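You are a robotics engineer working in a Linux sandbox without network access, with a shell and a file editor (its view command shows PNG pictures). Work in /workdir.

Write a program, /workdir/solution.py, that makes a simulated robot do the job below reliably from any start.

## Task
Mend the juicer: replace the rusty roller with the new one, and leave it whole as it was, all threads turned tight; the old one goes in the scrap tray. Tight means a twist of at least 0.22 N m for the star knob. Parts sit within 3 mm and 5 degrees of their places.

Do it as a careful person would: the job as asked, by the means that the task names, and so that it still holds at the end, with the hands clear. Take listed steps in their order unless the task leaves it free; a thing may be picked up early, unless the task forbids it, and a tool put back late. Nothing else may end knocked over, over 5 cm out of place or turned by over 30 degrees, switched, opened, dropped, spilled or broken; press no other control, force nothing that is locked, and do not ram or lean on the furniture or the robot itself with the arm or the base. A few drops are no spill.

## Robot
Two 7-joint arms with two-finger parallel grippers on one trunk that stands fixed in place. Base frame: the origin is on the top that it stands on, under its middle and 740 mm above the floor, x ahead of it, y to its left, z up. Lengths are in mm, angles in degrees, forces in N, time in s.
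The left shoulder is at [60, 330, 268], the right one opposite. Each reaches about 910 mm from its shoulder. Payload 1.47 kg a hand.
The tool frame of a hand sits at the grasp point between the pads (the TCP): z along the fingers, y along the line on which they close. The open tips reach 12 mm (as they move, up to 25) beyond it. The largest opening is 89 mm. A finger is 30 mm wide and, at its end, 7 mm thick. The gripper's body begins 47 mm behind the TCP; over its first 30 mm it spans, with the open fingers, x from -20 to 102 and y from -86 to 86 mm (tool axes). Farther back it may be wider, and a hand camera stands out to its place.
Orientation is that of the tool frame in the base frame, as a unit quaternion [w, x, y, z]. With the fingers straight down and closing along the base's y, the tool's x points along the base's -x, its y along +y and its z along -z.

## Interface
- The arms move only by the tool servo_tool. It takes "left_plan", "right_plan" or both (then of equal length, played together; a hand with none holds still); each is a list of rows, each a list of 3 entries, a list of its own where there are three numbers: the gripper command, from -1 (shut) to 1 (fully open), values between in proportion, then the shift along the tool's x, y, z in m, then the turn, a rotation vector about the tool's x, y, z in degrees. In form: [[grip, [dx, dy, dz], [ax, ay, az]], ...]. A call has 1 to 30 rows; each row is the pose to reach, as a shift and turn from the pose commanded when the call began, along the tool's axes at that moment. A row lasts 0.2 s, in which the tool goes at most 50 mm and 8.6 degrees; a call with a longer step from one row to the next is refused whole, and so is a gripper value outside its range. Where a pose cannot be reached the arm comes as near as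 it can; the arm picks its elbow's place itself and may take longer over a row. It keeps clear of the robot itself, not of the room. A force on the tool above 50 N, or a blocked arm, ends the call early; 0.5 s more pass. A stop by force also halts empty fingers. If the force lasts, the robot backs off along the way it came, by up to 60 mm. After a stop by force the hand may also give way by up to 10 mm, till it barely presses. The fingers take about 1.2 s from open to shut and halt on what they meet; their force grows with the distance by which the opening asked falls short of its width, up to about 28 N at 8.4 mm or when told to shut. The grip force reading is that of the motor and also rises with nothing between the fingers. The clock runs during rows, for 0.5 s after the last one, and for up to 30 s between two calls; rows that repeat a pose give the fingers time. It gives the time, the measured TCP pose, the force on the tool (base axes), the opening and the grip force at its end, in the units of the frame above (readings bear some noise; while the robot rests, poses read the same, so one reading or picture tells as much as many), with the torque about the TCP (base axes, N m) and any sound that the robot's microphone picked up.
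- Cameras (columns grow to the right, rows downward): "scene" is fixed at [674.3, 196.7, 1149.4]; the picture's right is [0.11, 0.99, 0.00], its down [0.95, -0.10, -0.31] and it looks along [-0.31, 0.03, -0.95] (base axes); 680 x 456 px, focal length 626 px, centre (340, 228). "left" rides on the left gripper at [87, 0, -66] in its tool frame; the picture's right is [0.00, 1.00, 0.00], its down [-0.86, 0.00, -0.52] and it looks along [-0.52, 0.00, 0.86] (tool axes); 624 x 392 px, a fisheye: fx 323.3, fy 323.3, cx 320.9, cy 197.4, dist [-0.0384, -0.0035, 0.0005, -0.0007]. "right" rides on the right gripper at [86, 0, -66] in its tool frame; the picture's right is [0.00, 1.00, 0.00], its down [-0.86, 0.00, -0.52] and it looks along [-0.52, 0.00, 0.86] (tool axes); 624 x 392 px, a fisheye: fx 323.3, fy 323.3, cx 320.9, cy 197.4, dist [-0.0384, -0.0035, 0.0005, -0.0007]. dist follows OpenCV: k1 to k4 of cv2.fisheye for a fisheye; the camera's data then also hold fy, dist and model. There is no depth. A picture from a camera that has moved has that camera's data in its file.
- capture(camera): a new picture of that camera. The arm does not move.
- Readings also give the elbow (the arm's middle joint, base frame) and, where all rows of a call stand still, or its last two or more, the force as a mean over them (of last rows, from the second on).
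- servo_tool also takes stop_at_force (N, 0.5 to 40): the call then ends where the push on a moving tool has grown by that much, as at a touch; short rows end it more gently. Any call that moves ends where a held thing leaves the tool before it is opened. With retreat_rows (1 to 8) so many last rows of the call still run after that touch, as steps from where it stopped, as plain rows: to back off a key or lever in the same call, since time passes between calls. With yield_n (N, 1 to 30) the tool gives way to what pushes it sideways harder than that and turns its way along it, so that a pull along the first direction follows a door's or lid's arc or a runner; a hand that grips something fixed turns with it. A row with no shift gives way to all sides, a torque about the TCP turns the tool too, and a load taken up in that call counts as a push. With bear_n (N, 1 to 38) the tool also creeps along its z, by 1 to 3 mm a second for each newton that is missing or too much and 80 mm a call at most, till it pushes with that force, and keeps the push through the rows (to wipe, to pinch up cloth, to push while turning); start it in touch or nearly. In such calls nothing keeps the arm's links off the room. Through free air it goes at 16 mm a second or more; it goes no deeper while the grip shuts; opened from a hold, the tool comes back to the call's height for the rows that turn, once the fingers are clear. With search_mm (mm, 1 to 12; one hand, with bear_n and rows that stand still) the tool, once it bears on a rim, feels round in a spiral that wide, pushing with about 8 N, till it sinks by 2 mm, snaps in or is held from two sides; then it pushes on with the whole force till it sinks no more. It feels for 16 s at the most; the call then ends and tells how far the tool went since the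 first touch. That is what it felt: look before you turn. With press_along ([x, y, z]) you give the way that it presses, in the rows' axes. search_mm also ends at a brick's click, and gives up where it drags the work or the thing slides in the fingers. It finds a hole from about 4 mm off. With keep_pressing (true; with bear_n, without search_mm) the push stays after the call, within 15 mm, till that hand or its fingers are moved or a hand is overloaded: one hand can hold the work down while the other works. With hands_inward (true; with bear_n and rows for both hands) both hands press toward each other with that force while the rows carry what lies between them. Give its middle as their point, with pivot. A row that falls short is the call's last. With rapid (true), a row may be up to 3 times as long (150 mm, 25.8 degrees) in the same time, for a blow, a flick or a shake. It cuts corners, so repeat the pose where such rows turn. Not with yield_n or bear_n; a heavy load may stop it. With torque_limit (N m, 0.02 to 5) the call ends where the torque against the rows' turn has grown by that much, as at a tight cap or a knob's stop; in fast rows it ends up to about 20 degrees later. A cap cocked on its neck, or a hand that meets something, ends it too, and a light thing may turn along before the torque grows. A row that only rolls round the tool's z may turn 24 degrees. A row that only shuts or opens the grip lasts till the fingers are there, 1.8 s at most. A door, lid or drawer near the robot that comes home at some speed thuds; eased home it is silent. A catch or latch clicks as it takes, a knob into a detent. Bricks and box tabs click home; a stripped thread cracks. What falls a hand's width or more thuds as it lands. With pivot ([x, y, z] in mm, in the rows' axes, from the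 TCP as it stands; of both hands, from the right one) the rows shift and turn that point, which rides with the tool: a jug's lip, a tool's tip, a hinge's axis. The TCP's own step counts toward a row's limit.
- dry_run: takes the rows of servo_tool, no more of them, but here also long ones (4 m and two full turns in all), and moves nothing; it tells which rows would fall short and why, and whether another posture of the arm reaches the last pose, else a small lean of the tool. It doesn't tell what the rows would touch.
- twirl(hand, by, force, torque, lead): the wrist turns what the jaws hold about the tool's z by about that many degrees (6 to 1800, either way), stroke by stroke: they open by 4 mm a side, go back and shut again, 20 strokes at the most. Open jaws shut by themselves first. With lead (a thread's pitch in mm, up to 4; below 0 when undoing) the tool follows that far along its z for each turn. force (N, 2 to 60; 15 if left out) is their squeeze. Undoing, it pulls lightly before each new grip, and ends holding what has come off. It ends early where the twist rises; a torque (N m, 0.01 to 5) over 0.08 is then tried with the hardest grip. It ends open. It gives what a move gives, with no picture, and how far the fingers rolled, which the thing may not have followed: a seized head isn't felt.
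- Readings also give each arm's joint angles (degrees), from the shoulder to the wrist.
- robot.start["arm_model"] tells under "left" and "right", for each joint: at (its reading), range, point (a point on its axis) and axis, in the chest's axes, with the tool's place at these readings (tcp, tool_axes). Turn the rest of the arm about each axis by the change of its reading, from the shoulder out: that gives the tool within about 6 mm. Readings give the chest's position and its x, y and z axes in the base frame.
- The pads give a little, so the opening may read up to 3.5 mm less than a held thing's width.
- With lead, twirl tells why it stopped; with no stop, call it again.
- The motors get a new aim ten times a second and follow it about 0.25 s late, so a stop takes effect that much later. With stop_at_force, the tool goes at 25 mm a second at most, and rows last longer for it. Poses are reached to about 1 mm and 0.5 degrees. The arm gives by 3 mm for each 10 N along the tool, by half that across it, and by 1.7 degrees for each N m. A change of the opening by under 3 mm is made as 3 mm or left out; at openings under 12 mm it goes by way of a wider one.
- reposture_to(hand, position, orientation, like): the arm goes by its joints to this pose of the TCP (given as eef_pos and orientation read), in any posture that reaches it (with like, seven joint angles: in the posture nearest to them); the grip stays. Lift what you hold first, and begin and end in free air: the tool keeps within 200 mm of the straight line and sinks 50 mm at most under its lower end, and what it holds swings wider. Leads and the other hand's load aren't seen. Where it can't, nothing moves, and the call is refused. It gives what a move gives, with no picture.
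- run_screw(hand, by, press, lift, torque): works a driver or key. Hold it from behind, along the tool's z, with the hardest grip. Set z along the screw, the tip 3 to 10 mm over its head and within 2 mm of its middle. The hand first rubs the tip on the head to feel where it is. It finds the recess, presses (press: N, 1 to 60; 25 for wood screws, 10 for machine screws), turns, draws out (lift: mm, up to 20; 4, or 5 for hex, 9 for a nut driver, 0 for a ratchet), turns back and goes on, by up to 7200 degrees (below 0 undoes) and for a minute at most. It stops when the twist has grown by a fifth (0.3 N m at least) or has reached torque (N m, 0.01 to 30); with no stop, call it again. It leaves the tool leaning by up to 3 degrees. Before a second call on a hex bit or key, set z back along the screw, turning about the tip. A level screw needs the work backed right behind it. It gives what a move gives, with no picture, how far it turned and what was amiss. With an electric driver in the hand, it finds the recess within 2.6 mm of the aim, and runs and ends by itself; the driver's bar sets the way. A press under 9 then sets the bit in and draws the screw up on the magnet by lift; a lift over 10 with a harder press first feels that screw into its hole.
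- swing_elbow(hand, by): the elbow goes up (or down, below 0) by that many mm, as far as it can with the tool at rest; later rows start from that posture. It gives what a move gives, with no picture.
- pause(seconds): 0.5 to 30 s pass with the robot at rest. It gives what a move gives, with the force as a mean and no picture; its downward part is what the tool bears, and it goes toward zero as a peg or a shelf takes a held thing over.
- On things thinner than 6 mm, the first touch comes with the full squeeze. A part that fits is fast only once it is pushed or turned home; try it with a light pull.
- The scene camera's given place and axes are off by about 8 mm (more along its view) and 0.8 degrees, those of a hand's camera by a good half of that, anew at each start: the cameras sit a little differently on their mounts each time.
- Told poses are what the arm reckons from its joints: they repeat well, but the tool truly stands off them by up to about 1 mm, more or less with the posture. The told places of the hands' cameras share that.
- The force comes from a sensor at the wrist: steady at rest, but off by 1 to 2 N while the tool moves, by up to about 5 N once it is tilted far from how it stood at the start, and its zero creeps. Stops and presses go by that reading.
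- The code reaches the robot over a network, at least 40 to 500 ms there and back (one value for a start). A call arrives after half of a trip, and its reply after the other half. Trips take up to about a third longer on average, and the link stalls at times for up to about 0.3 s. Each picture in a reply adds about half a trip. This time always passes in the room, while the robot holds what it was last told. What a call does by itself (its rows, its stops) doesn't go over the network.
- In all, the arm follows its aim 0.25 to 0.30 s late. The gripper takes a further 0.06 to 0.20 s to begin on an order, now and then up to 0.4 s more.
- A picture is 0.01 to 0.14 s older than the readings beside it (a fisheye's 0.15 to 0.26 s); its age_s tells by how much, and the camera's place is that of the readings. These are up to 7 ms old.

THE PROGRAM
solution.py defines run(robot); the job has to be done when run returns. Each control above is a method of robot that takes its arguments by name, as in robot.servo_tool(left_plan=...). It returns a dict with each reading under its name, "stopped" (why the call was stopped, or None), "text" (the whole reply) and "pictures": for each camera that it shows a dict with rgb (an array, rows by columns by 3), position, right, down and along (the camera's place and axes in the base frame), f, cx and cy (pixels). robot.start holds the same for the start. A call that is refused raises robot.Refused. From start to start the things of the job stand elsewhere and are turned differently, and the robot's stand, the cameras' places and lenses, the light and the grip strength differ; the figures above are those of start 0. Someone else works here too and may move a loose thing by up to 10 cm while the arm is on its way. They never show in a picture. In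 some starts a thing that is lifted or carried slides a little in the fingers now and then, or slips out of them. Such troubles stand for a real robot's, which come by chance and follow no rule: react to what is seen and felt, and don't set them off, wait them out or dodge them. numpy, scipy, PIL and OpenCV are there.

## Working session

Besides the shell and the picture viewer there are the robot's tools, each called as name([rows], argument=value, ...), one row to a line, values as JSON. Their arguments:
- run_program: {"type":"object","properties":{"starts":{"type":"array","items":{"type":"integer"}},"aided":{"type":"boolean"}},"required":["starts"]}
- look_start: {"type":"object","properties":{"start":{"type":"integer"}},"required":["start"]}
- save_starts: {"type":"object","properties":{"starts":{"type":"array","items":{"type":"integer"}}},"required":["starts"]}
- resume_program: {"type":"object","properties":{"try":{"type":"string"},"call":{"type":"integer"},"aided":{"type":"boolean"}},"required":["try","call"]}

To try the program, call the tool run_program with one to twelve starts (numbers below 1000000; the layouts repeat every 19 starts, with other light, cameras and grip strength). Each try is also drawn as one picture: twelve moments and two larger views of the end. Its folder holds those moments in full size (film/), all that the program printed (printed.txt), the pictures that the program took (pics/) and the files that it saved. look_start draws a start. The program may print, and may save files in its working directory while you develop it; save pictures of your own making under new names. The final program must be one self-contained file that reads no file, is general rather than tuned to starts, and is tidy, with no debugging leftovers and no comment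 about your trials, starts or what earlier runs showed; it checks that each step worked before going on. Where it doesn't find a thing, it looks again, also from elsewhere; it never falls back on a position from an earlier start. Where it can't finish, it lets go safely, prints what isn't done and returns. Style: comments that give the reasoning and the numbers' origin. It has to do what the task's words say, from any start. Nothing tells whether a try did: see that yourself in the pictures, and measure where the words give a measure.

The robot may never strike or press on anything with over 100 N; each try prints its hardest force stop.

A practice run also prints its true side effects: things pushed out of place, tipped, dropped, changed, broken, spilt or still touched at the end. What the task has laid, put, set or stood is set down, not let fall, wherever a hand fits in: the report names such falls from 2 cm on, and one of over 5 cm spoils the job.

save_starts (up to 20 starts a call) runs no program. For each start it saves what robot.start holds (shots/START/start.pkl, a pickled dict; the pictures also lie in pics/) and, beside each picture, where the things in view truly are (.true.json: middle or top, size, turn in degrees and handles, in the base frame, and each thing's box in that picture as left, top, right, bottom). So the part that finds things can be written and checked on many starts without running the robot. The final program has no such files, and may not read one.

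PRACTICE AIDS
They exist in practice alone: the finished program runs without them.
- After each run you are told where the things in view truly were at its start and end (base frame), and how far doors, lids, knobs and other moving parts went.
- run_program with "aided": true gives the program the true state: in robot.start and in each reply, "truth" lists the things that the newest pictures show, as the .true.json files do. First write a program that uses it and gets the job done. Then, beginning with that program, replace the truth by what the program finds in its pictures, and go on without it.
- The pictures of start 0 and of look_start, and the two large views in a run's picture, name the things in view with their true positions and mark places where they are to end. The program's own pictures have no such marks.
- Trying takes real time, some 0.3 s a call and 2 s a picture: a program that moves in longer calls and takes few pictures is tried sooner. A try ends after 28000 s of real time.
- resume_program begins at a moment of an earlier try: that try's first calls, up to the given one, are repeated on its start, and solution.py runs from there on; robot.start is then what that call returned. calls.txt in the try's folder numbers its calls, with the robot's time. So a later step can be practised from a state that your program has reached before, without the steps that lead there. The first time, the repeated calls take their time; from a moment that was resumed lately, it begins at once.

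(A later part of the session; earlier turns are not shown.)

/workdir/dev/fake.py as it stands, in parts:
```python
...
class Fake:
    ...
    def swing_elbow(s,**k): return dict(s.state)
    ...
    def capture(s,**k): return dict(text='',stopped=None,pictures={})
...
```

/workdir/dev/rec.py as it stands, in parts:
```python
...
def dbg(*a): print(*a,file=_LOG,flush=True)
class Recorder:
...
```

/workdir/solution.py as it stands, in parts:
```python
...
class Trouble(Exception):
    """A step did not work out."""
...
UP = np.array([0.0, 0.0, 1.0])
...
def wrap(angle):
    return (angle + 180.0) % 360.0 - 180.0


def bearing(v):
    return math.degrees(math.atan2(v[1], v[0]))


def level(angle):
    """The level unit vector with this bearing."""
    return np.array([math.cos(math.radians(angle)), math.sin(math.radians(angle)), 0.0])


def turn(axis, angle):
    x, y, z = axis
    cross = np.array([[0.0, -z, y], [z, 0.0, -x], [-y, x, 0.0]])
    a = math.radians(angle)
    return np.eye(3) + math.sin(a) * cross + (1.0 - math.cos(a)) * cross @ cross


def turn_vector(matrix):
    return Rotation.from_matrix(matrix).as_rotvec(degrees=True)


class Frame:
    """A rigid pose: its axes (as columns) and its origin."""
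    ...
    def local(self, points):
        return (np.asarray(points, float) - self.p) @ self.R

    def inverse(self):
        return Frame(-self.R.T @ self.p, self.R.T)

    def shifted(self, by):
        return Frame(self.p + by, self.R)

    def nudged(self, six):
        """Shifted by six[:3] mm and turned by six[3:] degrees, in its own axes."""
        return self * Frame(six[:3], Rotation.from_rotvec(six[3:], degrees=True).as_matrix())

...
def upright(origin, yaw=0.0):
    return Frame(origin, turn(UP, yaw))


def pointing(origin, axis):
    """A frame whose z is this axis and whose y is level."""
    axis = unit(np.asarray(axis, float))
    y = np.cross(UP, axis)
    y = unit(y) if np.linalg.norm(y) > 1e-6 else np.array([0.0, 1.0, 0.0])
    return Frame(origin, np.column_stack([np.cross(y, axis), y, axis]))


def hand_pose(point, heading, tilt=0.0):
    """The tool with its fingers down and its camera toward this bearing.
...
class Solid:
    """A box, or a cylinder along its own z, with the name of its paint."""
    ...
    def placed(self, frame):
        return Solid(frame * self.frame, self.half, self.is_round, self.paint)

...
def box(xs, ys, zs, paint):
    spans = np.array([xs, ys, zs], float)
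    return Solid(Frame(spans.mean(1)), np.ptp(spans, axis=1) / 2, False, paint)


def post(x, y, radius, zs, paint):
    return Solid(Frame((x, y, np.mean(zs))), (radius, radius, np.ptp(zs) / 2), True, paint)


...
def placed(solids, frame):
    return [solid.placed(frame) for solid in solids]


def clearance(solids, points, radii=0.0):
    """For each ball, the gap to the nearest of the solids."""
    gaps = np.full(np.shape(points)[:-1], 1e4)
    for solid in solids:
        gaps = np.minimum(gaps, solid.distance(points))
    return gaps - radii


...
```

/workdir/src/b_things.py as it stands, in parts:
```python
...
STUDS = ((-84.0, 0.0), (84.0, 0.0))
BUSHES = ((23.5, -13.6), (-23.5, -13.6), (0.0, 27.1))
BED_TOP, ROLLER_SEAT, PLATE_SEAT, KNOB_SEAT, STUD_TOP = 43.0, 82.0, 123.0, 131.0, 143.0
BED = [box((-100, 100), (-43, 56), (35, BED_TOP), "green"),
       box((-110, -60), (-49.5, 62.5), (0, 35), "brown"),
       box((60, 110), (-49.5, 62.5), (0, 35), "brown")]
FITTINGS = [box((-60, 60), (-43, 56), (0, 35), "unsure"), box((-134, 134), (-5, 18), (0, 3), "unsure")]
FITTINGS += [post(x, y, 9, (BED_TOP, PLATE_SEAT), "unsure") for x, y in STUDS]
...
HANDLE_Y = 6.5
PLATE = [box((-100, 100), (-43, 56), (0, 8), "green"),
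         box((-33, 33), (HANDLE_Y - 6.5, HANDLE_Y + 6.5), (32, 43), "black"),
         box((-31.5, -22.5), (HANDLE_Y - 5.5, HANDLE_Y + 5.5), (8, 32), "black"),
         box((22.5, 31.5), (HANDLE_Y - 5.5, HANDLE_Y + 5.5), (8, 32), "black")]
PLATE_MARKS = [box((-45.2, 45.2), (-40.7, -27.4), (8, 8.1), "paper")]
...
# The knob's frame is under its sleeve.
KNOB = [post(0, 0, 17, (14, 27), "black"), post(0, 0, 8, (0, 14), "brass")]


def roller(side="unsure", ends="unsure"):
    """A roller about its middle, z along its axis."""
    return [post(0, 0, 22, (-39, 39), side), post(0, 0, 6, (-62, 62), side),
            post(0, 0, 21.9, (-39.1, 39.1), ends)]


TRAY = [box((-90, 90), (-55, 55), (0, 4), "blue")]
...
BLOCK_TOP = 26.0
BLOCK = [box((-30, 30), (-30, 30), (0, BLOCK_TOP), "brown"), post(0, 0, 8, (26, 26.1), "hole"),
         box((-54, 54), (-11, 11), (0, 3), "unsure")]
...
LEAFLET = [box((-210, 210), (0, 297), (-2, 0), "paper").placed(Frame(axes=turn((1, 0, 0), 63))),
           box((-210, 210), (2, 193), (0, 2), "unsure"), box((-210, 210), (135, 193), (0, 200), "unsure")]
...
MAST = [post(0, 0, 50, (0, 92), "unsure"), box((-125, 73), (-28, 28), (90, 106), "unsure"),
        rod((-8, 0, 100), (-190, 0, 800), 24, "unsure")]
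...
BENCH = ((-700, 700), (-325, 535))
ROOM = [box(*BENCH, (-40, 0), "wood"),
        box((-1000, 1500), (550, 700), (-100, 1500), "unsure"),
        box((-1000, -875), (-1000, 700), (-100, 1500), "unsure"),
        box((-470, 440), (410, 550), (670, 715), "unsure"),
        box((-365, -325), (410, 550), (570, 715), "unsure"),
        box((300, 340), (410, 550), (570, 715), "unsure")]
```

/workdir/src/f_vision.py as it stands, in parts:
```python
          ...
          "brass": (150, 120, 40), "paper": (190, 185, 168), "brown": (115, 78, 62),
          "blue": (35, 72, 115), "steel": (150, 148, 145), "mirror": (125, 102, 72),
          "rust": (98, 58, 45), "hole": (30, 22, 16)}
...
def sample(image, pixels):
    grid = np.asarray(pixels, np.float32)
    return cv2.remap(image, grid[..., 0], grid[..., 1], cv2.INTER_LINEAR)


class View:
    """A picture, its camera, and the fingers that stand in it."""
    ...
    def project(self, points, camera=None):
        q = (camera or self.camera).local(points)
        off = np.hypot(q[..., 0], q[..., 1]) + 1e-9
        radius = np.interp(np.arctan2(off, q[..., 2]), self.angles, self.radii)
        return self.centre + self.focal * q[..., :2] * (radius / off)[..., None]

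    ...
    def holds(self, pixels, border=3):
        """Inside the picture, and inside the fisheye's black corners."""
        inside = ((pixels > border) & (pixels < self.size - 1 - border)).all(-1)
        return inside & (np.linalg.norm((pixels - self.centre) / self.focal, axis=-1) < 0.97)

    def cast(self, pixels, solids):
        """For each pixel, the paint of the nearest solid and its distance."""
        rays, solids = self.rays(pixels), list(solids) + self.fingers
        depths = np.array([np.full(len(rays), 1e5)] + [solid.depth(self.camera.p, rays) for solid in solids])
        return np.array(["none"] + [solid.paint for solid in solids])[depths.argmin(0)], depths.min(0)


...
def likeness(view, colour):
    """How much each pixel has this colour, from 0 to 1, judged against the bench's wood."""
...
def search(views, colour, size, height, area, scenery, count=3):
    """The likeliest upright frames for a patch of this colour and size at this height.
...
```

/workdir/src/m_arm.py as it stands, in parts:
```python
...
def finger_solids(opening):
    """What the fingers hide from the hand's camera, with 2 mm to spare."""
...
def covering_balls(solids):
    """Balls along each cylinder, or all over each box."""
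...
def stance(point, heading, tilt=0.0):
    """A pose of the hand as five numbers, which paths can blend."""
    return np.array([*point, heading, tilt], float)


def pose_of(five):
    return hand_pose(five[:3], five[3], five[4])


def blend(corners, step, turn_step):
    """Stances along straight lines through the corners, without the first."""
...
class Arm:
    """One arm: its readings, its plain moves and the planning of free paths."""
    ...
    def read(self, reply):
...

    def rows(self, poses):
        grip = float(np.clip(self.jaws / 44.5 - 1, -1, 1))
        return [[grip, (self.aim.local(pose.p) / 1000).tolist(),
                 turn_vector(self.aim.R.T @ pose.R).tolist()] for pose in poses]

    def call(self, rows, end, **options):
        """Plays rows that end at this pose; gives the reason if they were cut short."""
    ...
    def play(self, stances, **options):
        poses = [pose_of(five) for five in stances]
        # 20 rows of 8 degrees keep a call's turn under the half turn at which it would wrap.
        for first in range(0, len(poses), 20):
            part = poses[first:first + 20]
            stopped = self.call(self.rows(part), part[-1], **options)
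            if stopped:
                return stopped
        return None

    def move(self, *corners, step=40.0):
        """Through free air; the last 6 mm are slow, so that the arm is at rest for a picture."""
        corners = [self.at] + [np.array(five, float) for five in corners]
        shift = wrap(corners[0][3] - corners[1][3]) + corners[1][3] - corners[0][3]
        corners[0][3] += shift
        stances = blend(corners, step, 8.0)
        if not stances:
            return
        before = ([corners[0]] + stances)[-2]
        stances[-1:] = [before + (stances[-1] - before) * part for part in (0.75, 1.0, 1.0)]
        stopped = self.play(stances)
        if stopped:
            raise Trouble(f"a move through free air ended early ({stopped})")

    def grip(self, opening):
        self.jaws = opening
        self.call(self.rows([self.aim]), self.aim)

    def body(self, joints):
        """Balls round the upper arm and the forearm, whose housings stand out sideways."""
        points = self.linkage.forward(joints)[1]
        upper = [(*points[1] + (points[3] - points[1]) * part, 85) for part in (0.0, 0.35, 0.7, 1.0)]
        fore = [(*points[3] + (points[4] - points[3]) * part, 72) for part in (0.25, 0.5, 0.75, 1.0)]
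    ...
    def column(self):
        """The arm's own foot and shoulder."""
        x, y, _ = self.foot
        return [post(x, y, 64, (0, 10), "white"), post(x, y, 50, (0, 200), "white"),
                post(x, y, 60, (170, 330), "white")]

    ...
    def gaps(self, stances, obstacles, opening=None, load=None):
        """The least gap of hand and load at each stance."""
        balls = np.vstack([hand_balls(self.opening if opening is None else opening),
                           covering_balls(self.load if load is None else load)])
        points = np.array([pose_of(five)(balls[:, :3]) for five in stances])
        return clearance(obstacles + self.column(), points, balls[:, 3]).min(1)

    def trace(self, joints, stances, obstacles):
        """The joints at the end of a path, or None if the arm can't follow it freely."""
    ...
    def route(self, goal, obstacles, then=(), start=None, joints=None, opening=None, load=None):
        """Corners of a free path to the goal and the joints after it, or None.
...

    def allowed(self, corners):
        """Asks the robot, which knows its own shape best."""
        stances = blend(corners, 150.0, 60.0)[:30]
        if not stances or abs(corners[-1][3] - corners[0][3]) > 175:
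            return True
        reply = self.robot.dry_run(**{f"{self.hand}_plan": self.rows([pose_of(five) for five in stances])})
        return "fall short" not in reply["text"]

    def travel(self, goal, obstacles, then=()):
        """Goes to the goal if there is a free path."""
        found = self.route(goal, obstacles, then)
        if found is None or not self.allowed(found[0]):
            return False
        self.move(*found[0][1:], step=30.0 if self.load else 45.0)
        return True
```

View /workdir/tmp/a.png

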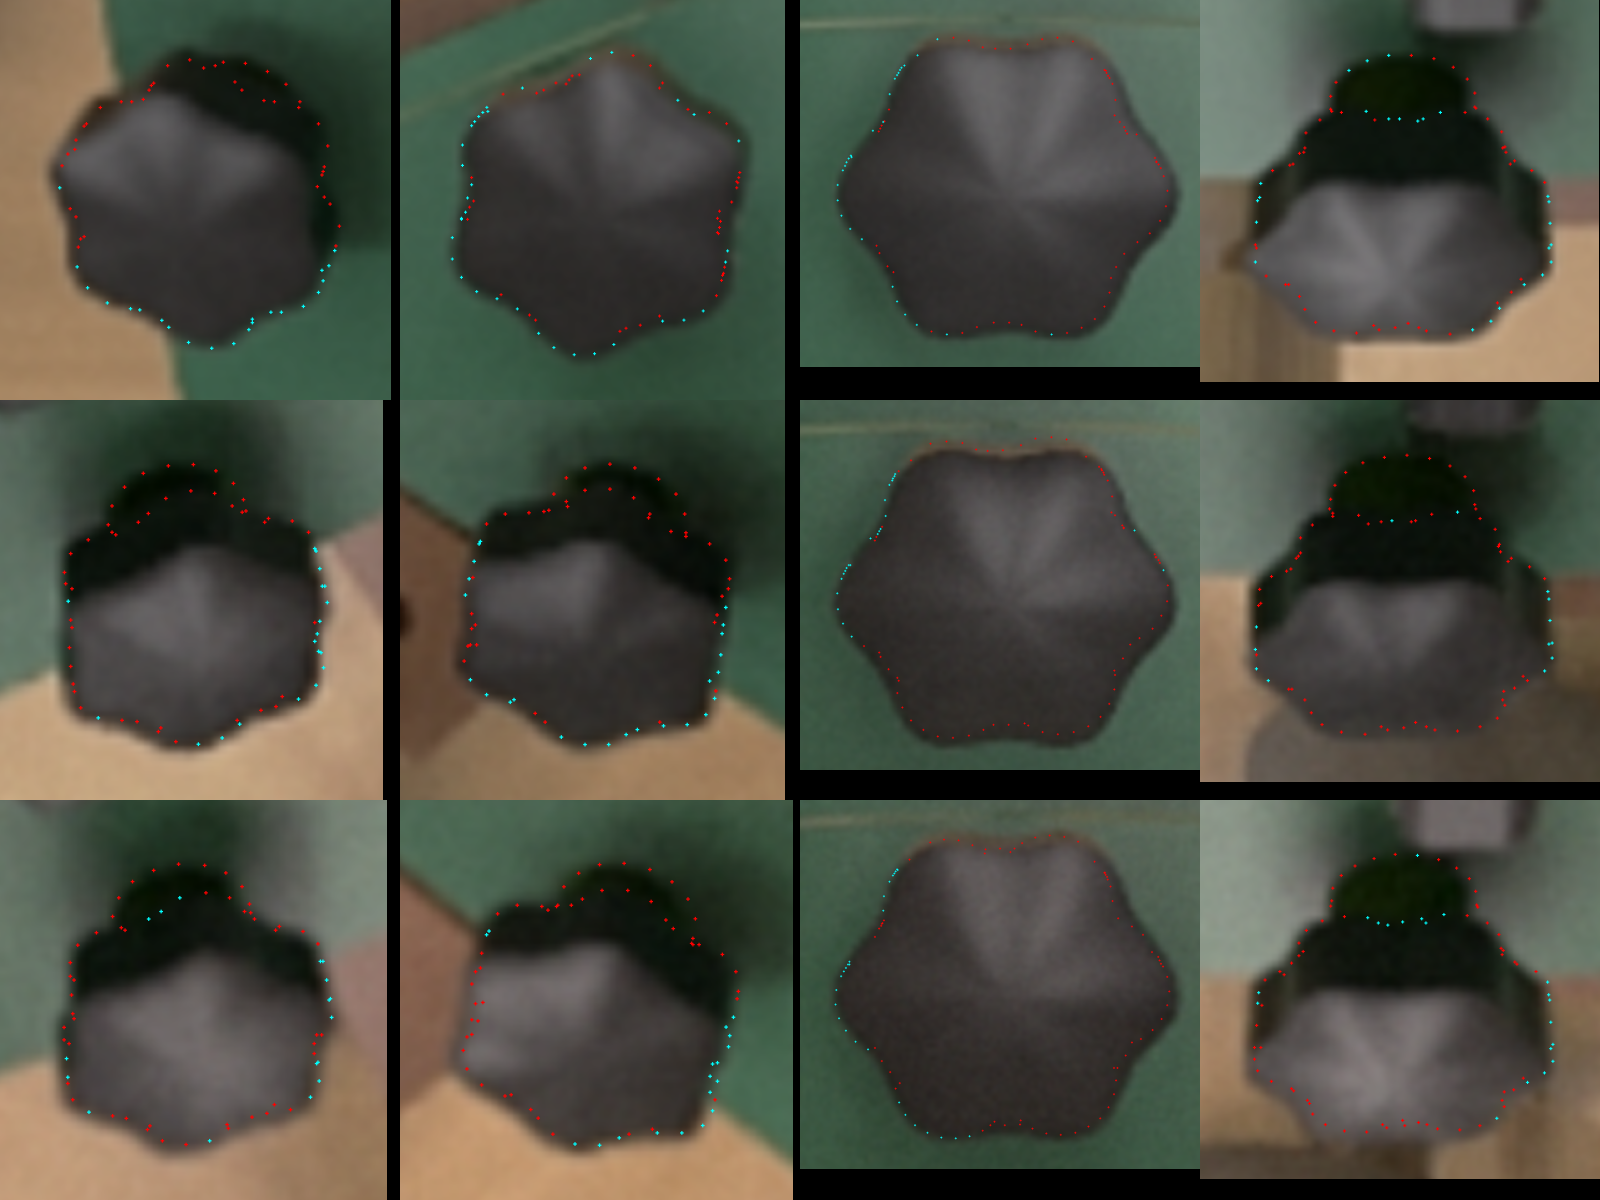

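```bash
cd /workdir && python3 - <<'E'
p='src/b_things.py'; s=open(p).read()
s=s.replace('''KNOB = [post(0, 0, 17, (14, 27), "black"), post(0, 0, 8, (0, 14), "brass")]
''','''KNOB = [post(0, 0, 17.5, (14.5, 27), "black"), post(0, 0, 9, (0, 14.5), "brass")]
STAR = [post(0, 0, 15.4, (14.5, 26.6), "black"), KNOB[1]]
STAR += [post(*10.3 * level(angle)[:2], 7.1, (14.5, 25.9), "black") for angle in range(30, 360, 60)]
''')
s=s.replace('''FITTINGS = [box''','''BED += [post(x, y, 10.5, (BED_TOP, BED_TOP + 0.1), "brass") for x, y in BUSHES]
BED += [post(x, y, 7, (BED_TOP, BED_TOP + 0.2), "unsure") for x, y in BUSHES]
FITTINGS = [box''')
open(p,'w').write(s)
p='src/f_vision.py'; s=open(p).read()
s=s.replace('"mirror": (125, 102, 72)','"mirror": (125, 106, 81)')
open(p,'w').write(s)

p='src/m_arm.py'; s=open(p).read()
s=s.replace('''        if stopped:
            raise Trouble(f"a move through free air ended early ({stopped})")
''','''        if stopped:
            raise Trouble(f"a move through free air ended early ({stopped})")
        # Nothing pushes the hand here, so the reading tells where the command has got to.
        miss = self.aim.inverse() * self.pose
        self.aim = self.aim.nudged(np.concatenate([miss.p, turn_vector(miss.R)]) / 2)

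    def feel(self, goal, force, slowly=12.0):
        """A straight move that ends at a touch; tells whether it did.

        The stop comes 0.3 s late, so the last mm are made at half the speed.
        """
        start = self.near(goal)
        length = np.linalg.norm((goal - start)[:3])
        between = goal + (start - goal) * min(1.0, slowly / max(length, 0.01))
        stances = blend([start, between], 5.0, 3.0) + blend([between, goal], 2.5, 3.0)
        return bool(self.play(stances + [goal, goal], stop_at_force=force))

    def roll(self, angle, rise, pace=23.0, pull=0.0, **options):
        """Turns the upright hand anticlockwise as it rises, then pulls up by some mm."""
        count = math.ceil(abs(angle) / pace)
        steps = [(rise * (i + 1) / count, angle * (i + 1) / count) for i in range(count)]
        steps += [(rise + pull, angle)] * 3
        grip = self.rows([self.aim])[0][0]
        rows = [[grip, [0.0, 0.0, -up / 1000], [0.0, 0.0, -by]] for up, by in [(0.0, 0.0)] + steps]
        return self.call(rows, self.aim * upright((0, 0, -rise - pull), -angle), **options)
''')
s=s.replace('''        corners = [self.at] + [np.array(five, float) for five in corners]
        shift = wrap(corners[0][3] - corners[1][3]) + corners[1][3] - corners[0][3]
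        corners[0][3] += shift
''','''        corners = [self.near(corners[0]), *corners]
''')
s=s.replace('''    def rows(self, poses):''','''    def near(self, five):
        """The hand's stance, its heading within half a turn of the given one's."""
        at = self.at
        at[3] = five[3] + wrap(at[3] - five[3])
        return at

    def rows(self, poses):''')
s=s.replace('''def pose_of(five):''','''def raised(five, by):
    return five + (0, 0, by, 0, 0)


def pose_of(five):''')
s=s.replace('''    def allowed(self, corners):''','''    def approaches(self, goals, rise, obstacles, opening, margin=2.0, load=None, **state):
        """Those goals that the hand can come down on, each with the joints there."""
        for goal in goals:
            above = raised(goal, rise)
            if (self.gaps([goal], obstacles, opening, [])[0] >= margin
                    and self.gaps(blend([goal, above], 8.0, 8.0), obstacles, opening, []).min() >= margin):
                found = self.route(above, obstacles, [goal], opening=opening, load=load, **state)
                if found:
                    yield goal, found[1]

    def outward(self, point):
        return bearing(point[:2] - self.foot[:2])

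    def headings(self, point, step=15):
        """Headings for the hand over a point, from the wrist's mid-range out."""
        return [self.outward(point) + by for by in sorted(range(-135, 136, step), key=abs)]

    def roll_range(self, obstacles, opening):
        """How far the hand can turn on the spot, clockwise and anticlockwise."""
        at, limits = self.at, []
        for way in (-15, 15):
            joints, angle = self.joints, 0
            while way * (wrap(at[3] - self.outward(at)) + angle + way) <= 15 * 140:
                step = [at + (0, 0, 0, angle + way, 0)]
                joints = self.trace(joints, step, obstacles)
                if joints is None or self.gaps(step, obstacles, opening, [])[0] < 3:
                    break
                angle += way
            limits.append(angle)
        return limits

    def raise_elbow(self):
        self.read(self.robot.swing_elbow(hand=self.hand, by=200))
        self.aim = self.pose

    def allowed(self, corners):''')
open(p,'w').write(s)
E
cat > src/p_parts.py <<'E'


# ---------------------------------------------------------------------------
# The parts: how each is found, and how it may be gripped
# ---------------------------------------------------------------------------

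class Part:
    """A thing with its pose on the bench or, while it is held, in the tool's frame."""

    colour, size, height = "", (), 0.0  # the patch that the search looks for
    sure = 0.3  # share of edges that a fit must find; a fit to bare bench gets under 0.2
    slack = (15, 15, 0, 0, 0, 10)
    foot = 0.0  # the z of its lowest point in its own frame

    def __init__(self, name, model, home=None):
        self.name, self.model = name, model
        self.home, self.pose, self.grip = home, home, None

    @property
    def in_place(self):
        if self.pose is None or self.home is None:
            return False
        return np.linalg.norm(self.pose.p - self.home.p) < 3 and abs(self.pose.R[2, 2]) > math.cos(math.radians(5))

    def looks(self, pose):
        """The model whose edges are fitted."""
        return self.model

    def guesses(self, views, area, scenery):
        return search(views, self.colour, self.size, self.height, area, scenery)

    def fit(self, views, pose, scenery):
        return fit(views, self.looks(pose), pose, self.slack, scenery)


class Tray(Part):
    colour, size, height = "blue", (180, 110), 20.0


class Block(Part):
    colour, size, height = "rust", (60, 60), BLOCK_TOP
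    sure = 0.45


class Leaflet(Part):
    colour, size, height = "grey", (420, 50), 20.0
    slack = (30, 30, 0, 0, 0, 6)

    def guesses(self, views, area, scenery):
        return [frame * upright((0, 0, 0), flip) for frame in super().guesses(views, area, scenery)[:2]
                for flip in (0, 180)]


class Knob(Part):
    colour, size, height = "black", (34,), 22.0
    slack, sure = (8, 8, 0, 0, 0, 15), 0.25
    width, opening, rise = 34.0, 48.0, 55.0

    def looks(self, pose):
        return STAR

    def fit(self, views, pose, scenery):
        """The star repeats every 60 degrees, and a fit draws it in from 15."""
        return max((Part.fit(self, views, pose * upright((0, 0, 0), yaw), scenery) for yaw in (0, 20, 40)),
                   key=lambda found: found[1])

    def grasps(self, arm):
        # The pads cover the head, and their tips stay 6 mm above the knob's foot.
        return [stance(self.pose((0, 0, 30)), heading) for heading in arm.headings(self.pose.p)]


class Plate(Part):
    colour, size, height = "green", (200, 99), 8.0
    sure = 0.45
    width, opening, rise = 13.0, 36.0, 55.0

    def looks(self, pose):
        return PLATE + PLATE_MARKS

    def guesses(self, views, area, scenery):
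        return [frame * upright((0, 0, 0), flip) * Frame((0, -HANDLE_Y, 0))
                for frame in super().guesses(views, area, scenery)[:1] for flip in (0, 180)]

    def grasps(self, arm):
        # The pads cover the handle's bar, and their tips pass 4 mm above the rollers' pins.
        sides = sorted((0, 180), key=lambda side: abs(wrap(self.home.yaw + side - arm.outward(self.home.p))))
        return [stance(self.pose((0, HANDLE_Y, 49)), self.pose.yaw + side) for side in sides]


class Roller(Part):
    """Both of its ends are alike, so its frame's z is kept pointing upward."""

    foot, width, rusty = -62.0, 44.0, False

    @property
    def standing(self):
        return self.pose.R[2, 2] > 0.98

    @property
    def opening(self):
        return 56.0 if self.in_place else 72.0

    @property
    def rise(self):
        return 80.0 if self.standing else 65.0

    def looks(self, pose):
        """Polished steel mirrors the bench, darkly, save where it faces the ceiling."""
        if self.rusty:
            return roller("rust", "rust")
        return roller("mirror", "steel" if pose.R[2, 2] > 0.9 else "mirror")

    def guesses(self, views, area, scenery):
        """Standing on a pin, lying, or leaning on something with one end."""
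        colour = "rust" if self.rusty else "grey"
        poses = [frame.shifted(62 * UP) for frame in search(views, colour, (44,), 101, area, scenery, 2)]
        for frame in search(views, colour, (78, 44), 32, area, scenery, 2):
            poses.append(pointing(frame.p + 22 * UP, frame.R[:, 0]))
            poses += [pointing(frame.p + 40 * UP, side * frame.R[:, 0] + 0.7 * UP) for side in (-1, 1)]
        return poses

    def fit(self, views, pose, scenery):
        if pose.R[2, 2] > 0.98:
            slack = (10, 10, 1, 0, 0, 0)
        else:
            leaning = pose.R[2, 2] > 0.05
            slack = (10 * leaning, 10, 10, 12, 12 * leaning, 0)
        pose, share = fit(views, self.looks(pose), pose, slack, scenery)
        axis = pose.R[:, 2] * math.copysign(1, pose.R[2, 2])
        lowest = pose.p[2] - max(62 * axis[2], 39 * axis[2] + 22 * math.hypot(*axis[:2]))
        return pointing(pose.p, axis), share * (lowest > -6)

    def grasps(self, arm):
        """Always across the body, with the jaws level, the least leaning first."""
        middle, axis = self.pose.p, self.pose.R[:, 2]
        if self.in_place:
            # Between its two neighbours the fingers fit only when they close along the ring of rollers.
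            headings = sorted((self.home.yaw, self.home.yaw + 180), key=lambda h: abs(wrap(h - arm.outward(middle))))
            return [stance(middle + 33 * UP, heading) for heading in headings]
        if self.standing:
            poses = [(middle + 21 * UP, heading, tilt) for tilt in (0, -12, 12, -24, 24, -36)
                     for heading in arm.headings(middle)]
        else:
            poses = [(middle + along * axis, bearing(axis) + side, tilt)
                     for tilt in (50, 60, 40, 25, -35, -25, -12, 0, 12) for side in (0, 180) for along in (0,)]
        # The pads' middle is 12 mm beyond the TCP; their corners must stay 4 mm off the bench.
        grasps = []
        for point, heading, tilt in poses:
            point = hand_pose(point, heading, tilt)((0, 0, -12))
            lean = math.radians(abs(tilt))
            point[2] = max(point[2], 4 + 24 * math.cos(lean) + 15 * math.sin(lean))
            grasps.append(stance(point, heading, tilt))
        return grasps
E
cat > src/r_bench.py <<'E'


# ---------------------------------------------------------------------------
# The bench: what stands where
# ---------------------------------------------------------------------------

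class Bench:
    """Finds the things, keeps track of them, and takes the pictures for it."""

    def __init__(self, robot):
        self.robot, self.mount = robot, Frame()
        self.arms = [Arm(robot, hand) for hand in ("left", "right")]
        self.arm, self.idle = self.arms
        self.juicer, self.held, self.views = None, None, []
        self.knobs = [Knob("star knob", KNOB) for _ in STUDS]
        self.plate = Plate("cheek plate", PLATE)
        self.rollers = [Roller("roller", roller()) for _ in BUSHES]
        self.old, self.new = None, Roller("new roller", roller())
        self.tray, self.leaflet = Tray("scrap tray", TRAY), Leaflet("leaflet", LEAFLET)
        self.block = Block("block", BLOCK)

    def solids(self, *without, seen=False):
        """All that is known to stand there; if seen, as a camera sees it."""
        solids = MAST + self.idle.solids() + (self.arm.column() if seen else [])
        if self.juicer is None:
            # Till the juicer is found, nothing on the bench is taken to be over 270 mm high.
            return solids + [box((0, 1000), (-1000, 1000), (0, 270), "unsure")]
        solids += placed(ROOM + ([] if self.juicer in without else BED + FITTINGS), self.juicer)
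        for part in [*self.knobs, self.plate, *self.rollers, self.new, self.tray, self.leaflet, self.block]:
            if part.pose is not None and part not in without:
                solids += placed(part.looks(part.pose) if seen and part is self.plate else part.model, part.pose)
        return solids

    def look(self):
        arm = self.arm
        picture = self.robot.capture(camera=arm.hand)["pictures"][arm.hand]
        load = [Solid(solid.frame, solid.half + 2, solid.is_round, "hand") for solid in arm.load]
        return View(picture, self.mount, placed(finger_solids(arm.opening) + load, arm.pose))

    def look_down_on(self, point, heights, turns, count):
        """Up to count views of a point, from these heights and turns off the wrist's mid-range."""
        arm, views, used = self.arm, [], set()
        outward = arm.outward(point)
        # An upright hand can't come nearer than 200 mm to its shoulder's axis.
        reach = np.linalg.norm((point - arm.foot)[:2])
        point = point * (1, 1, 0) + max(0, 215 - reach) * level(outward)
        for height, by in itertools.product(heights, turns):
            goal = stance(point + 25 * level(outward + by) + height * UP, outward + by)
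            if len(views) < count and by not in used and arm.travel(goal, self.solids()):
                used.add(by)
                views.append(self.look())
        return views

    def area(self, point=None, within=170):
        """The bench, or the part of it round a point."""
        if point is None:
            return self.juicer, (-560, 560), BENCH[1]
        return Frame(point * (1, 1, 0)), (-within, within), (-within, within)

    def locate(self, part, views, area=None):
        """Fits the part where it was last seen, and wherever else these views suggest."""
        scenery = self.solids(part, seen=True)
        guesses = [] if part.pose is None else [part.pose]
        if not part.in_place:
            guesses += part.guesses(views, area or self.area(part.pose and part.pose.p), scenery)
        fits = [part.fit(views, guess, scenery) for guess in guesses]
        pose, share = max(fits, key=lambda found: found[1], default=(None, 0))
        dbg("locate", part.name, len(views), [round(float(f[1]), 2) for f in fits], pose and (self.juicer.local(pose.p), self.juicer.R.T @ pose.R[:, 2], round(wrap(pose.yaw - self.juicer.yaw), 1)), part.pose and pose and np.linalg.norm(part.pose.p - pose.p).round(1))
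        if share >= part.sure:
            part.pose = pose
        return share >= part.sure

    def seek(self, part, last=None):
        """Looks for a part from ever new places, nearest to where it was last known first."""
        last = self.juicer.p if last is None else last
        spots = [self.juicer((x, y, 0)) for x in range(-360, 361, 180) for y in (-200, 0, 200)]
        spots = [last] + sorted(spots, key=lambda spot: np.linalg.norm(spot - last))
        part.pose, views = None, []
        for spot in spots:
            fresh = self.look_down_on(spot, (300, 350), (-40, 40, 0), 2 if spot is last else 1)
            views = (views + fresh)[-3:]
            if fresh and self.locate(part, views, self.area()):
                return
        raise Trouble(f"the {part.name} was not found")

    def spot_juicer(self, views):
        """The juicer's place to a few cm, by its green plate; its handle and label tell the front."""
        model = BED + FITTINGS + placed(PLATE + PLATE_MARKS, Frame(PLATE_SEAT * UP))
        model += [solid for x, y in STUDS for solid in placed(KNOB, Frame((x, y, KNOB_SEAT)))]
        model += [solid for x, y in BUSHES for solid in placed(roller(), Frame((x, y, ROLLER_SEAT)))]
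        bench = [box((-2000, 2000), (-2000, 2000), (-40, 0), "wood")]
        for frame in search(views, "green", (200, 99), KNOB_SEAT, (Frame(), (0, 900), (-800, 800)), []):
            ways = []
            for flip in (0, 180):
                guess = frame * upright((0, 0, 0), flip) * Frame((0, -HANDLE_Y, 0))
                ways.append([fit([view], model, guess, (30, 30, 0, 0, 0, 10), bench, (16, 12, 8, 5, 3, 2))
                             for view in views])
            fits = max(ways, key=lambda fits: sum(share for _, share in fits))
            # The hands' cameras are told more truly than the scene's, which comes first.
            pose, share = max(fits[1:] + [(fits[0][0], fits[0][1] * 0.6)], key=lambda found: found[1])
            if share > 0.28:
                return pose
        return None

    def find_juicer(self):
        pictures = self.robot.start["pictures"]
        views = [View(pictures["scene"])]
        views += [View(pictures[arm.hand], None, placed(finger_solids(arm.opening), arm.pose)) for arm in self.arms]
        lookouts = itertools.product((0, 40, -40, 75, -75), (self.arms, self.arms[::-1]))
        while (pose := self.spot_juicer(views)) is None:
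            angle, (self.arm, self.idle) = next(lookouts, (None, self.arms))
            if angle is None:
                raise Trouble("the juicer was not found")
            if self.arm.travel(stance(self.arm.foot + 330 * level(angle) + 400 * UP, angle), self.solids()):
                views = [View(self.robot.capture(camera="scene")["pictures"]["scene"]), self.look()]
        self.arm, self.idle = sorted(self.arms, key=lambda arm: np.linalg.norm(arm.foot - pose.p))
        self.settle(pose)

    def settle(self, pose):
        """Sets the juicer's pose, and with it those of the parts in it."""
        self.juicer = pose
        homes = [upright((x, y, KNOB_SEAT)) for x, y in STUDS] + [Frame(PLATE_SEAT * UP)]
        middle = np.mean(BUSHES, 0)
        homes += [upright((x, y, ROLLER_SEAT), bearing((x, y) - middle)) for x, y in BUSHES]
        for part, home in zip([*self.knobs, self.plate, *self.rollers], homes):
            part.home = part.pose = pose * home

    def park_idle(self):
        """Folds the other arm away, toward the robot's middle, where no furniture is."""
        self.arm, self.idle = self.idle, self.arm
        arm, inward = self.arm, -np.sign(self.arm.foot[1])
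        spots = [stance(arm.foot + reach * level(inward * angle) + 330 * UP, inward * (angle - 30))
                 for reach in (200, 240, 280, 330) for angle in range(-15, 61, 15)]
        spots.sort(key=lambda spot: -np.linalg.norm(spot[:2] - self.juicer.p[:2]))
        obstacles, arm.jaws = self.solids(), 0.0
        for spot in spots:
            if arm.gaps([spot], obstacles)[0] > 45 and arm.travel(spot, obstacles):
                break
        self.arm, self.idle = self.idle, self.arm

    def survey(self):
        """Views from all round fix the juicer, the camera's seat on its mount and all else."""
        self.find_juicer()
        for arm in self.arms:
            arm.raise_elbow()
        self.park_idle()
        arm, juicer = self.arm, self.juicer
        outward = arm.outward(juicer.p)
        # 300 mm up, the fingers clear the leaflet, whose place isn't known yet.
        goals = [stance(juicer.p + 50 * level(outward + by) + 300 * UP, outward + by) for by in (-110, -35, 35, 110)]
        goals = goals[::-1] if wrap(arm.at[3] - outward) > 0 else goals
        goals += [stance(juicer.p + 30 * level(juicer.yaw + side) + 230 * UP, juicer.yaw + side) for side in (0, 180)]
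        goals += [stance(point, arm.outward(point)) for point in juicer([(-200, 0, 300), (200, 0, 300)])]
        self.views = [self.look() for goal in goals if arm.travel(goal, self.solids())]
        inside = [*self.knobs, self.plate, *self.rollers]
        model = BED + FITTINGS + [solid for part in inside for solid in placed(
            self.plate.looks(part.pose) if part is self.plate else part.model, juicer.inverse() * part.pose)]
        pose, share = fit(self.views, model, juicer, (20, 20, 0, 0, 0, 3), self.solids(juicer, *inside, seen=True),
                          (24, 16, 12, 8, 5, 3, 2, 2), calibrate=True)
        if len(self.views) < 4 or share < 0.4:
            raise Trouble("the juicer could not be measured")
        self.mount = self.views[0].told.inverse() * self.views[0].camera
        self.settle(pose)
        dbg("juicer", pose.p, pose.yaw, share, len(self.views), self.mount.p, turn_vector(self.mount.R), "coarse off", pose.local(juicer.p))
        self.old = max(self.rollers, key=self.rustiness)
        self.old.name, self.old.rusty, self.new.home = "rusty roller", True, self.old.home
        dbg("rust", [round(self.rustiness(r), 2) for r in self.rollers])
        for part in (self.leaflet, self.tray, self.block, self.new):
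            if not self.locate(part, self.views, self.area()) and part is not self.block:
                self.seek(part)

    def rustiness(self, part):
        """How red the roller's upper pin is, where the survey's views show it."""
        point, reds = part.pose((0, 0, 60)), []
        for view in self.views:
            pixel = view.project(point)[None]
            if view.holds(pixel)[0] and view.cast(pixel, self.solids())[1][0] > np.linalg.norm(point - view.camera.p) - 9:
                reds.append(sample(view.tones, pixel[None])[0, 0, 0])
        return float(np.median(reds)) if reds else 0.0

    def bare(self, points, views):
        """For each point on the bench, whether the views show plain wood there."""
        scenery, wood, other = self.solids(seen=True), 0, 0
        for view in views:
            pixels = view.project(points)
            shown = view.holds(pixels) & (view.cast(pixels, scenery)[0] == "wood")
            strange = sum(likeness(view, colour) for colour in ("grey", "green", "blue", "rust"))
            strange = sample(strange.astype(np.float32), pixels[None])[0] > 0.5
            wood, other = wood + (shown & ~strange), other + (shown & strange)
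        return wood > other
E
cat > src/t_job.py <<'E'


# ---------------------------------------------------------------------------
# The job
# ---------------------------------------------------------------------------

class Job(Bench):
    """The handling of the parts, and the steps of the repair."""

    # Taking and leaving

    def reach_for(self, part, suits=None):
        """Brings the open hand round a part, looking again on the way since it may be moved."""
        arm = self.arm
        for _ in range(6):
            if part.pose is None:
                self.seek(part)
            planned, obstacles = part.pose, self.solids()
            arm.jaws = part.opening
            for grasp, joints in arm.approaches(part.grasps(arm), part.rise, obstacles, part.opening, 1.0):
                if (suits is None or suits(grasp, joints)) and arm.travel(raised(grasp, part.rise), obstacles, [grasp]):
                    break
            else:
                return False
            for height in (part.rise, part.rise / 2, 0):
                at_home = part.in_place
                goal = raised(grasp, height) + (*(part.pose.p - planned.p), 0, 0)
                if isinstance(part, Plate) or isinstance(part, Roller) and not part.standing:
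                    goal[3] += swivel(planned, part.pose, part)
                if height < part.rise and arm.feel(goal, 5.0, 0.0):
                    break
                if height == 0:
                    return True
                if not self.locate(part, [self.look()]):
                    if not at_home:
                        part.pose = None
                    break
                if np.linalg.norm(part.pose.p - planned.p) > 6 or abs(swivel(planned, part.pose, part)) > 8:
                    break
            arm.feel(raised(arm.at, raised(grasp, part.rise)[2] - arm.at[2]), 15.0, 0.0)
            if part.pose is None:
                self.seek(part, planned.p)
        raise Trouble(f"the hand could not get round the {part.name}")

    def close_on(self, part):
        """Grips; the pads give by up to 3.5 mm, and they bring a loose thing to their middle."""
        arm = self.arm
        arm.grip(0.0)
        if not part.width - 4.5 < arm.opening < part.width + 2:
            arm.grip(part.opening)
            raise Trouble(f"the fingers did not shut on the {part.name}")
        self.hold(part)

    def hold(self, part):
        arm = self.arm
        part.grip = arm.pose.inverse() * part.pose
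        part.pose, self.held, arm.load = None, part, placed(part.model, part.grip)
        dbg("grip", part.name, part.grip.p, part.grip.R[:, 2])
        self.check_grip("gripped")

    def check_grip(self, tag):
        """Measures how the thing sits in the fingers now; it can slide and turn only between the pads."""
        arm, part = self.arm, self.held
        self.robot.tag = tag  # DEV
        view = self.look()
        self.robot.tag = ""  # DEV
        view.fingers = placed(finger_solids(arm.opening), arm.pose)
        model = placed(part.looks(arm.pose * part.grip), part.grip)
        pose, share = fit([view], model, arm.pose, (3, 1, 3, 0.5, 3, 0.5), self.solids(seen=True))
        change = arm.pose.inverse() * pose
        dbg("in hand", tag, part.name, change.p, turn_vector(change.R), round(share, 2), "foot", (change * part.grip)((0, 0, part.foot)) - part.grip((0, 0, part.foot)))
        view.grip, view.tool = part.grip, arm.pose  # DEV

    def let_go(self, opening):
        arm, part = self.arm, self.held
        part.pose = arm.pose * part.grip
        self.held, arm.load = None, []
        arm.grip(opening)

    def lift(self, by):
        """Straight up; more than 12 N beyond what it bore means that something has caught."""
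        if self.arm.feel(raised(self.arm.at, by), 18.0, 0.0):
            raise Trouble("something caught on the way up")

    def carrying(self, place, heading, grip=None):
        """The stance in which the held thing stands upright with its foot at this place."""
        part = self.held or self.new
        grip = grip or part.grip
        x, _, z = -grip.R[:, 2]
        tilt = math.degrees(math.atan2(-x, z))
        return stance(place - hand_pose((0, 0, 0), heading, tilt)(grip((0, 0, part.foot))), heading, tilt)

    def heading_for(self, yaw):
        """The heading that gives the held plate this yaw."""
        return yaw - (pose_of(self.carrying(np.zeros(3), 0.0)) * self.held.grip).yaw

    def parking_spots(self):
        """Free places for the held part: near the juicer, away from the new roller and from other things."""
        arm, part = self.arm, self.held
        grid = self.juicer([(x, y, 0) for x in range(-400, 401, 20) for y in range(-260, 341, 20)])
        reach = np.linalg.norm((grid - arm.foot)[:, :2], axis=1)
        grid = grid[(reach > 225) & (reach < 520)]
        things = self.solids()
        things = [solid for solid in things if solid.paint != "wood"] + arm.column()
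        spots = []
        for yaw in (0, 90, -90) if part is self.plate else (0,):
            outline = covering_balls([Solid(s.frame, np.maximum(s.half, (17, 17, 17)), s.is_round, "") for s in part.model[:1]])
            points = grid[:, None] + upright((0, 0, 0), self.juicer.yaw + yaw)(outline[:, :3] * (1, 1, 0))
            room = np.min([clearance(things, points + z * UP, 17).min(1) for z in (10, 60, 110)], 0)
            for other in (self.new, self.block):
                if other.pose is not None:
                    room = np.minimum(room, np.linalg.norm((points - other.pose.p)[..., :2], axis=-1).min(1) - 90)
            cost = np.linalg.norm((grid - part.home.p)[:, :2], axis=1) + 4 * np.maximum(70 - room, 0) + abs(yaw)
            spots += [(cost[i], grid[i], yaw, points[i]) for i in np.flatnonzero(room > 25)]
        for _, place, yaw, points in sorted(spots, key=lambda spot: spot[0]):
            if (self.juicer.local(points)[:, 1] > BENCH[1][0] + 70).all() and self.bare(points, self.views).mean() > 0.8:
                headings = [self.heading_for(self.juicer.yaw + yaw)] if part is self.plate else arm.headings(place, 45)
                yield from (self.carrying(place, heading) for heading in headings)

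    def park(self):
        """Stands the held part on a free piece of the bench."""
        arm, part = self.arm, self.held
        obstacles = self.solids()
        for goal, _ in arm.approaches(self.parking_spots(), 130, obstacles, part.opening, 3.0):
            if arm.travel(raised(goal, 130), obstacles, [goal]):
                break
        else:
            raise Trouble(f"there is no room to put the {part.name} down")
        self.check_grip("park")
        touched = arm.feel(raised(goal, -8), 4.0, 20.0)
        if not touched or arm.pose.p[2] > goal[2] + 8:
            raise Trouble(f"the {part.name} did not come to rest on the bench")
        self.let_go(part.opening)
        part.pose = upright(part.pose.p * (1, 1, 0), part.pose.yaw)
        self.lift(part.rise)
        self.locate(part, [self.look()])

    def insert(self, seat, headings, rise, lead):
        """Lowers the held part till its foot is at the seat; it enters its hole over the last lead mm."""
        arm, part = self.arm, self.held
        obstacles = self.solids()
        goals = [self.carrying(seat, heading) for heading in headings]
        for goal, _ in arm.approaches(goals, rise, obstacles, part.width + 10, 1.0):
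            if arm.travel(raised(goal, rise), obstacles, [goal]):
                break
        else:
            raise Trouble(f"the {part.name} can't be brought to its place")
        self.check_grip("insert")
        goal = self.carrying(seat, goal[3])
        if arm.feel(raised(goal, lead + 5), 5.0, 0.0):
            raise Trouble(f"the {part.name} met something above its place")
        dbg("entry miss", (arm.pose.p - goal[:3]))
        self.check_grip("entry")
        arm.feel(raised(goal, -4), 7.0, lead + 10)
        dbg("depth", (arm.pose.p - goal[:3]))
        if arm.pose.p[2] > goal[2] + 3:
            stopped = arm.call(arm.rows([arm.aim] * 3), arm.aim, bear_n=12, search_mm=5)
            dbg("searched", stopped, (arm.pose.p - goal[:3]))
            arm.feel(raised(arm.at, goal[2] - 4 - arm.at[2]), 7.0, lead + 10)
            dbg("depth", (arm.pose.p - goal[:3]))
        if arm.pose.p[2] > goal[2] + 3:
            raise Trouble(f"the {part.name} did not go into its place")

    # The steps

    def unscrew(self, knob):
        arm = self.arm
        if not self.reach_for(knob):
            raise Trouble("a star knob is out of reach")
        knob.home, knob.heading = knob.pose, arm.at[3]
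        centre, turned = arm.at, 0
        for _ in range(24):
            low, high = arm.roll_range(self.solids(knob), knob.opening)
            arm.roll(low, 0.0) if low else None
            arm.move(stance(centre[:3] + turned / 360 * UP, arm.at[3]))
            free, height = arm.force[2], arm.pose.p[2]
            arm.jaws = 0.0
            arm.roll(high - low, (high - low) / 360, pull=2.5)
            turned += high - low
            dbg("stroke", low, high, turned, "pull", arm.force[2] - free, "rose", arm.pose.p[2] - height)
            if arm.force[2] - free > -3 and turned > 720:
                break
            arm.grip(knob.opening - 4)
        else:
            raise Trouble("a star knob does not come off")
        knob.pose = upright((*knob.home.p[:2], arm.pose.p[2] - 30), 0)
        knob.lead = turned / 360
        self.hold(knob)
        self.lift(25)
        self.park()

    def screw_on(self, knob):
        arm = self.arm
        self.reach_for(knob)
        self.close_on(knob)
        self.lift(30)
        self.insert(knob.home.p + 6 * UP, [knob.heading] + arm.headings(knob.home.p), 30, 6)
        height = arm.pose.p[2]
        centre = stance((*knob.home.p[:2], height), 0)
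        self.let_go(knob.opening - 4)
        turned = 0
        for _ in range(14):
            low, high = arm.roll_range(self.solids(knob), knob.opening)
            arm.roll(high, 0.0) if high else None
            arm.move(stance(centre[:3] - turned / 360 * UP, arm.at[3]))
            arm.grip(0.0)
            start = arm.at[3]
            stopped = arm.roll(low - high, (low - high) / 360 - 0.7, torque_limit=0.12, pace=23 if turned < 1400 else 12)
            turned += (start - arm.at[3]) % 360
            dbg("on", low, high, turned, stopped, arm.force, arm.torque)
            if stopped:
                break
            arm.grip(knob.opening - 4)
        for _ in range(12):
            if arm.torque[2] > 0.35:
                break
            arm.roll(-4, 0.0)
            dbg("tighten", arm.at[3], arm.torque)
        arm.grip(knob.opening)
        knob.pose = knob.home
        self.lift(knob.rise)
        self.locate(knob, [self.look()])

    def lift_plate(self):
        plate = self.plate
        self.reach_for(plate)
        plate.home = plate.pose
        self.close_on(plate)
        self.lift(35)
        self.park()

    def scrap(self):
        arm, part = self.arm, self.old
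        self.reach_for(part)
        self.new.home = upright(part.pose.p, part.home.yaw)
        self.close_on(part)
        self.lift(135)
        self.lay_in_tray()

    def lay_in_tray(self):
        """Sets the lower pin on the tray's floor, then swings round it till the roller lies."""
        arm, part, tray = self.arm, self.held, self.tray
        views = self.look_down_on(tray.pose.p, (270, 320), (0, -40, 40), 1)
        if not self.locate(tray, views):
            self.seek(tray)
        self.check_grip("tray")
        down = -part.grip.R[:, 2]
        slant = math.degrees(math.atan2(down[0], down[2]))
        tilt = max(0.0, 30 - slant)
        pad = np.array([0.0, 0.0, 14.0])
        length = (part.grip((0, 0, part.foot)) - pad) @ down
        obstacles = self.solids()

        def swing(heading):
            pin = tray.pose((0, 0, 4)) + 58 * level(heading)
            stances = []
            for lean in np.radians(np.linspace(slant + tilt, 90, 25)):
                height = max(length * math.cos(lean) + 4 * math.sin(lean), (length - 23) * math.cos(lean) + 22 * math.sin(lean))
                point = pin - length * math.sin(lean) * level(heading) + height * UP
                stances.append(stance(hand_pose(point, heading, tilt)(-pad), heading, tilt))
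            return stances

        headings = [tray.pose.yaw + side + by for by in (0, 10, -10, 20, -20) for side in (0, 180)]
        for heading in headings:
            path = swing(heading)
            if arm.gaps(path, obstacles, 58, []).min() > 2 and arm.travel(raised(path[0], 60), obstacles, path[::6]):
                break
        else:
            raise Trouble("the scrap tray is out of reach")
        if not arm.feel(raised(path[0], -8), 4.0, 20.0):
            raise Trouble("the tray's floor was not felt")
        miss = arm.pose.p[2] - path[0][2]
        dbg("tray touch", miss, J_head(self, heading))
        stopped = arm.play(path[1:], stop_at_force=20)
        dbg("swung", stopped, arm.force)
        self.let_go(58.0)
        part.pose = pointing(tray.pose((0, 0, 26)), level(heading))
        self.lift(90)
        self.locate(part, [self.look()])

    def seats(self, grip, place, headings):
        return [self.carrying(place, heading, grip) for heading in headings]

    def fit_new_roller(self):
        arm, part = self.arm, self.new
        bush = part.home((0, 0, part.foot))
        sides = sorted((part.home.yaw, part.home.yaw + 180), key=lambda h: abs(wrap(h - arm.outward(bush))))

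        def leads_to(place, headings, rise):
            def suits(grasp, joints):
                grip = upended(pose_of(grasp).inverse() * part.pose)
                goals = [goal for goal in self.seats(grip, place, headings) if -50 < goal[4] <= 90]
                return any(arm.approaches(goals, rise, self.solids(part), part.width + 10, 1.0, placed(part.model, grip),
                                          start=raised(grasp, 40), joints=joints))
            return suits

        for _ in range(3):
            if part.pose is not None and part.standing and self.reach_for(part, leads_to(bush, sides, 135)):
                break
            if self.block.pose is None:
                self.seek(self.block)
            hole = self.block.pose((0, 0, BLOCK_TOP - 23))
            if not self.reach_for(part, leads_to(hole, arm.headings(hole), 50)):
                raise Trouble("the new roller is out of reach")
            self.close_on(part)
            part.grip = upended(part.grip)
            self.lift(40)
            self.insert(hole, arm.headings(hole), 50, 23)
            self.let_go(60.0)
            part.pose = upright(hole + 62 * UP)
            self.lift(90)
        self.close_on(part)
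        self.lift(40)
        self.insert(bush, sides, 135, 23)
        self.let_go(54.0)
        part.pose = part.home
        self.lift(80)
        self.locate(part, [self.look()])

    def refit_plate(self):
        plate = self.plate
        self.reach_for(plate)
        self.close_on(plate)
        self.lift(30)
        self.insert(plate.home.p, [self.heading_for(plate.home.yaw)], 45, 21)
        self.let_go(plate.opening)
        plate.pose = plate.home
        self.lift(plate.rise)
        self.locate(plate, [self.look()])

    def mend(self):
        self.survey()
        for knob in self.knobs:
            self.unscrew(knob)
        self.lift_plate()
        self.scrap()
        self.fit_new_roller()
        self.refit_plate()
        for knob in self.knobs:
            self.screw_on(knob)
        self.look_down_on(self.juicer.p, (300, 350), (0, 40, -40), 1)


def J_head(job, heading):
    return wrap(heading - job.juicer.yaw)


def upended(grip):
    """A held roller's frame with its upper end toward the wrist."""
    return grip if grip.R[2, 2] < 0 else grip * Frame(axes=turn((1, 0, 0), 180))


def swivel(before, after, part):
    """How far a part has turned on the bench, where that matters to the grip."""
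    if isinstance(part, Plate):
        return wrap(after.yaw - before.yaw)
    if isinstance(part, Roller) and not part.standing:
        return wrap(2 * (bearing(after.R[:, 2]) - bearing(before.R[:, 2]))) / 2
    return 0.0


def run(robot):
    robot = Recorder(robot)  # DEV
    job = Job(robot)
    try:
        job.mend()
    except Trouble as trouble:
        dbg("TROUBLE", trouble, _tb.format_exc())
        print(f"Not done: {trouble}.")
E
cat > build.py <<'E'
import sys,glob,re
src=''.join(open(p).read() for p in sorted(glob.glob('/workdir/src/*.py')))
if 'final' in sys.argv:
    src=''.join(l for l in src.splitlines(True) if not l.lstrip().startswith('dbg(') and '# DEV' not in l)
else:
    src+=''.join(open(p).read() for p in ['/workdir/dev/rec.py']+sys.argv[1:])
open('/workdir/solution.py','w').write(src)
E
python3 build.py && python3 -c "
import ast;ast.parse(open('solution.py').read())"; python3 -m pyflakes solution.py 2>/dev/null | head
```

```text
(no output)
```

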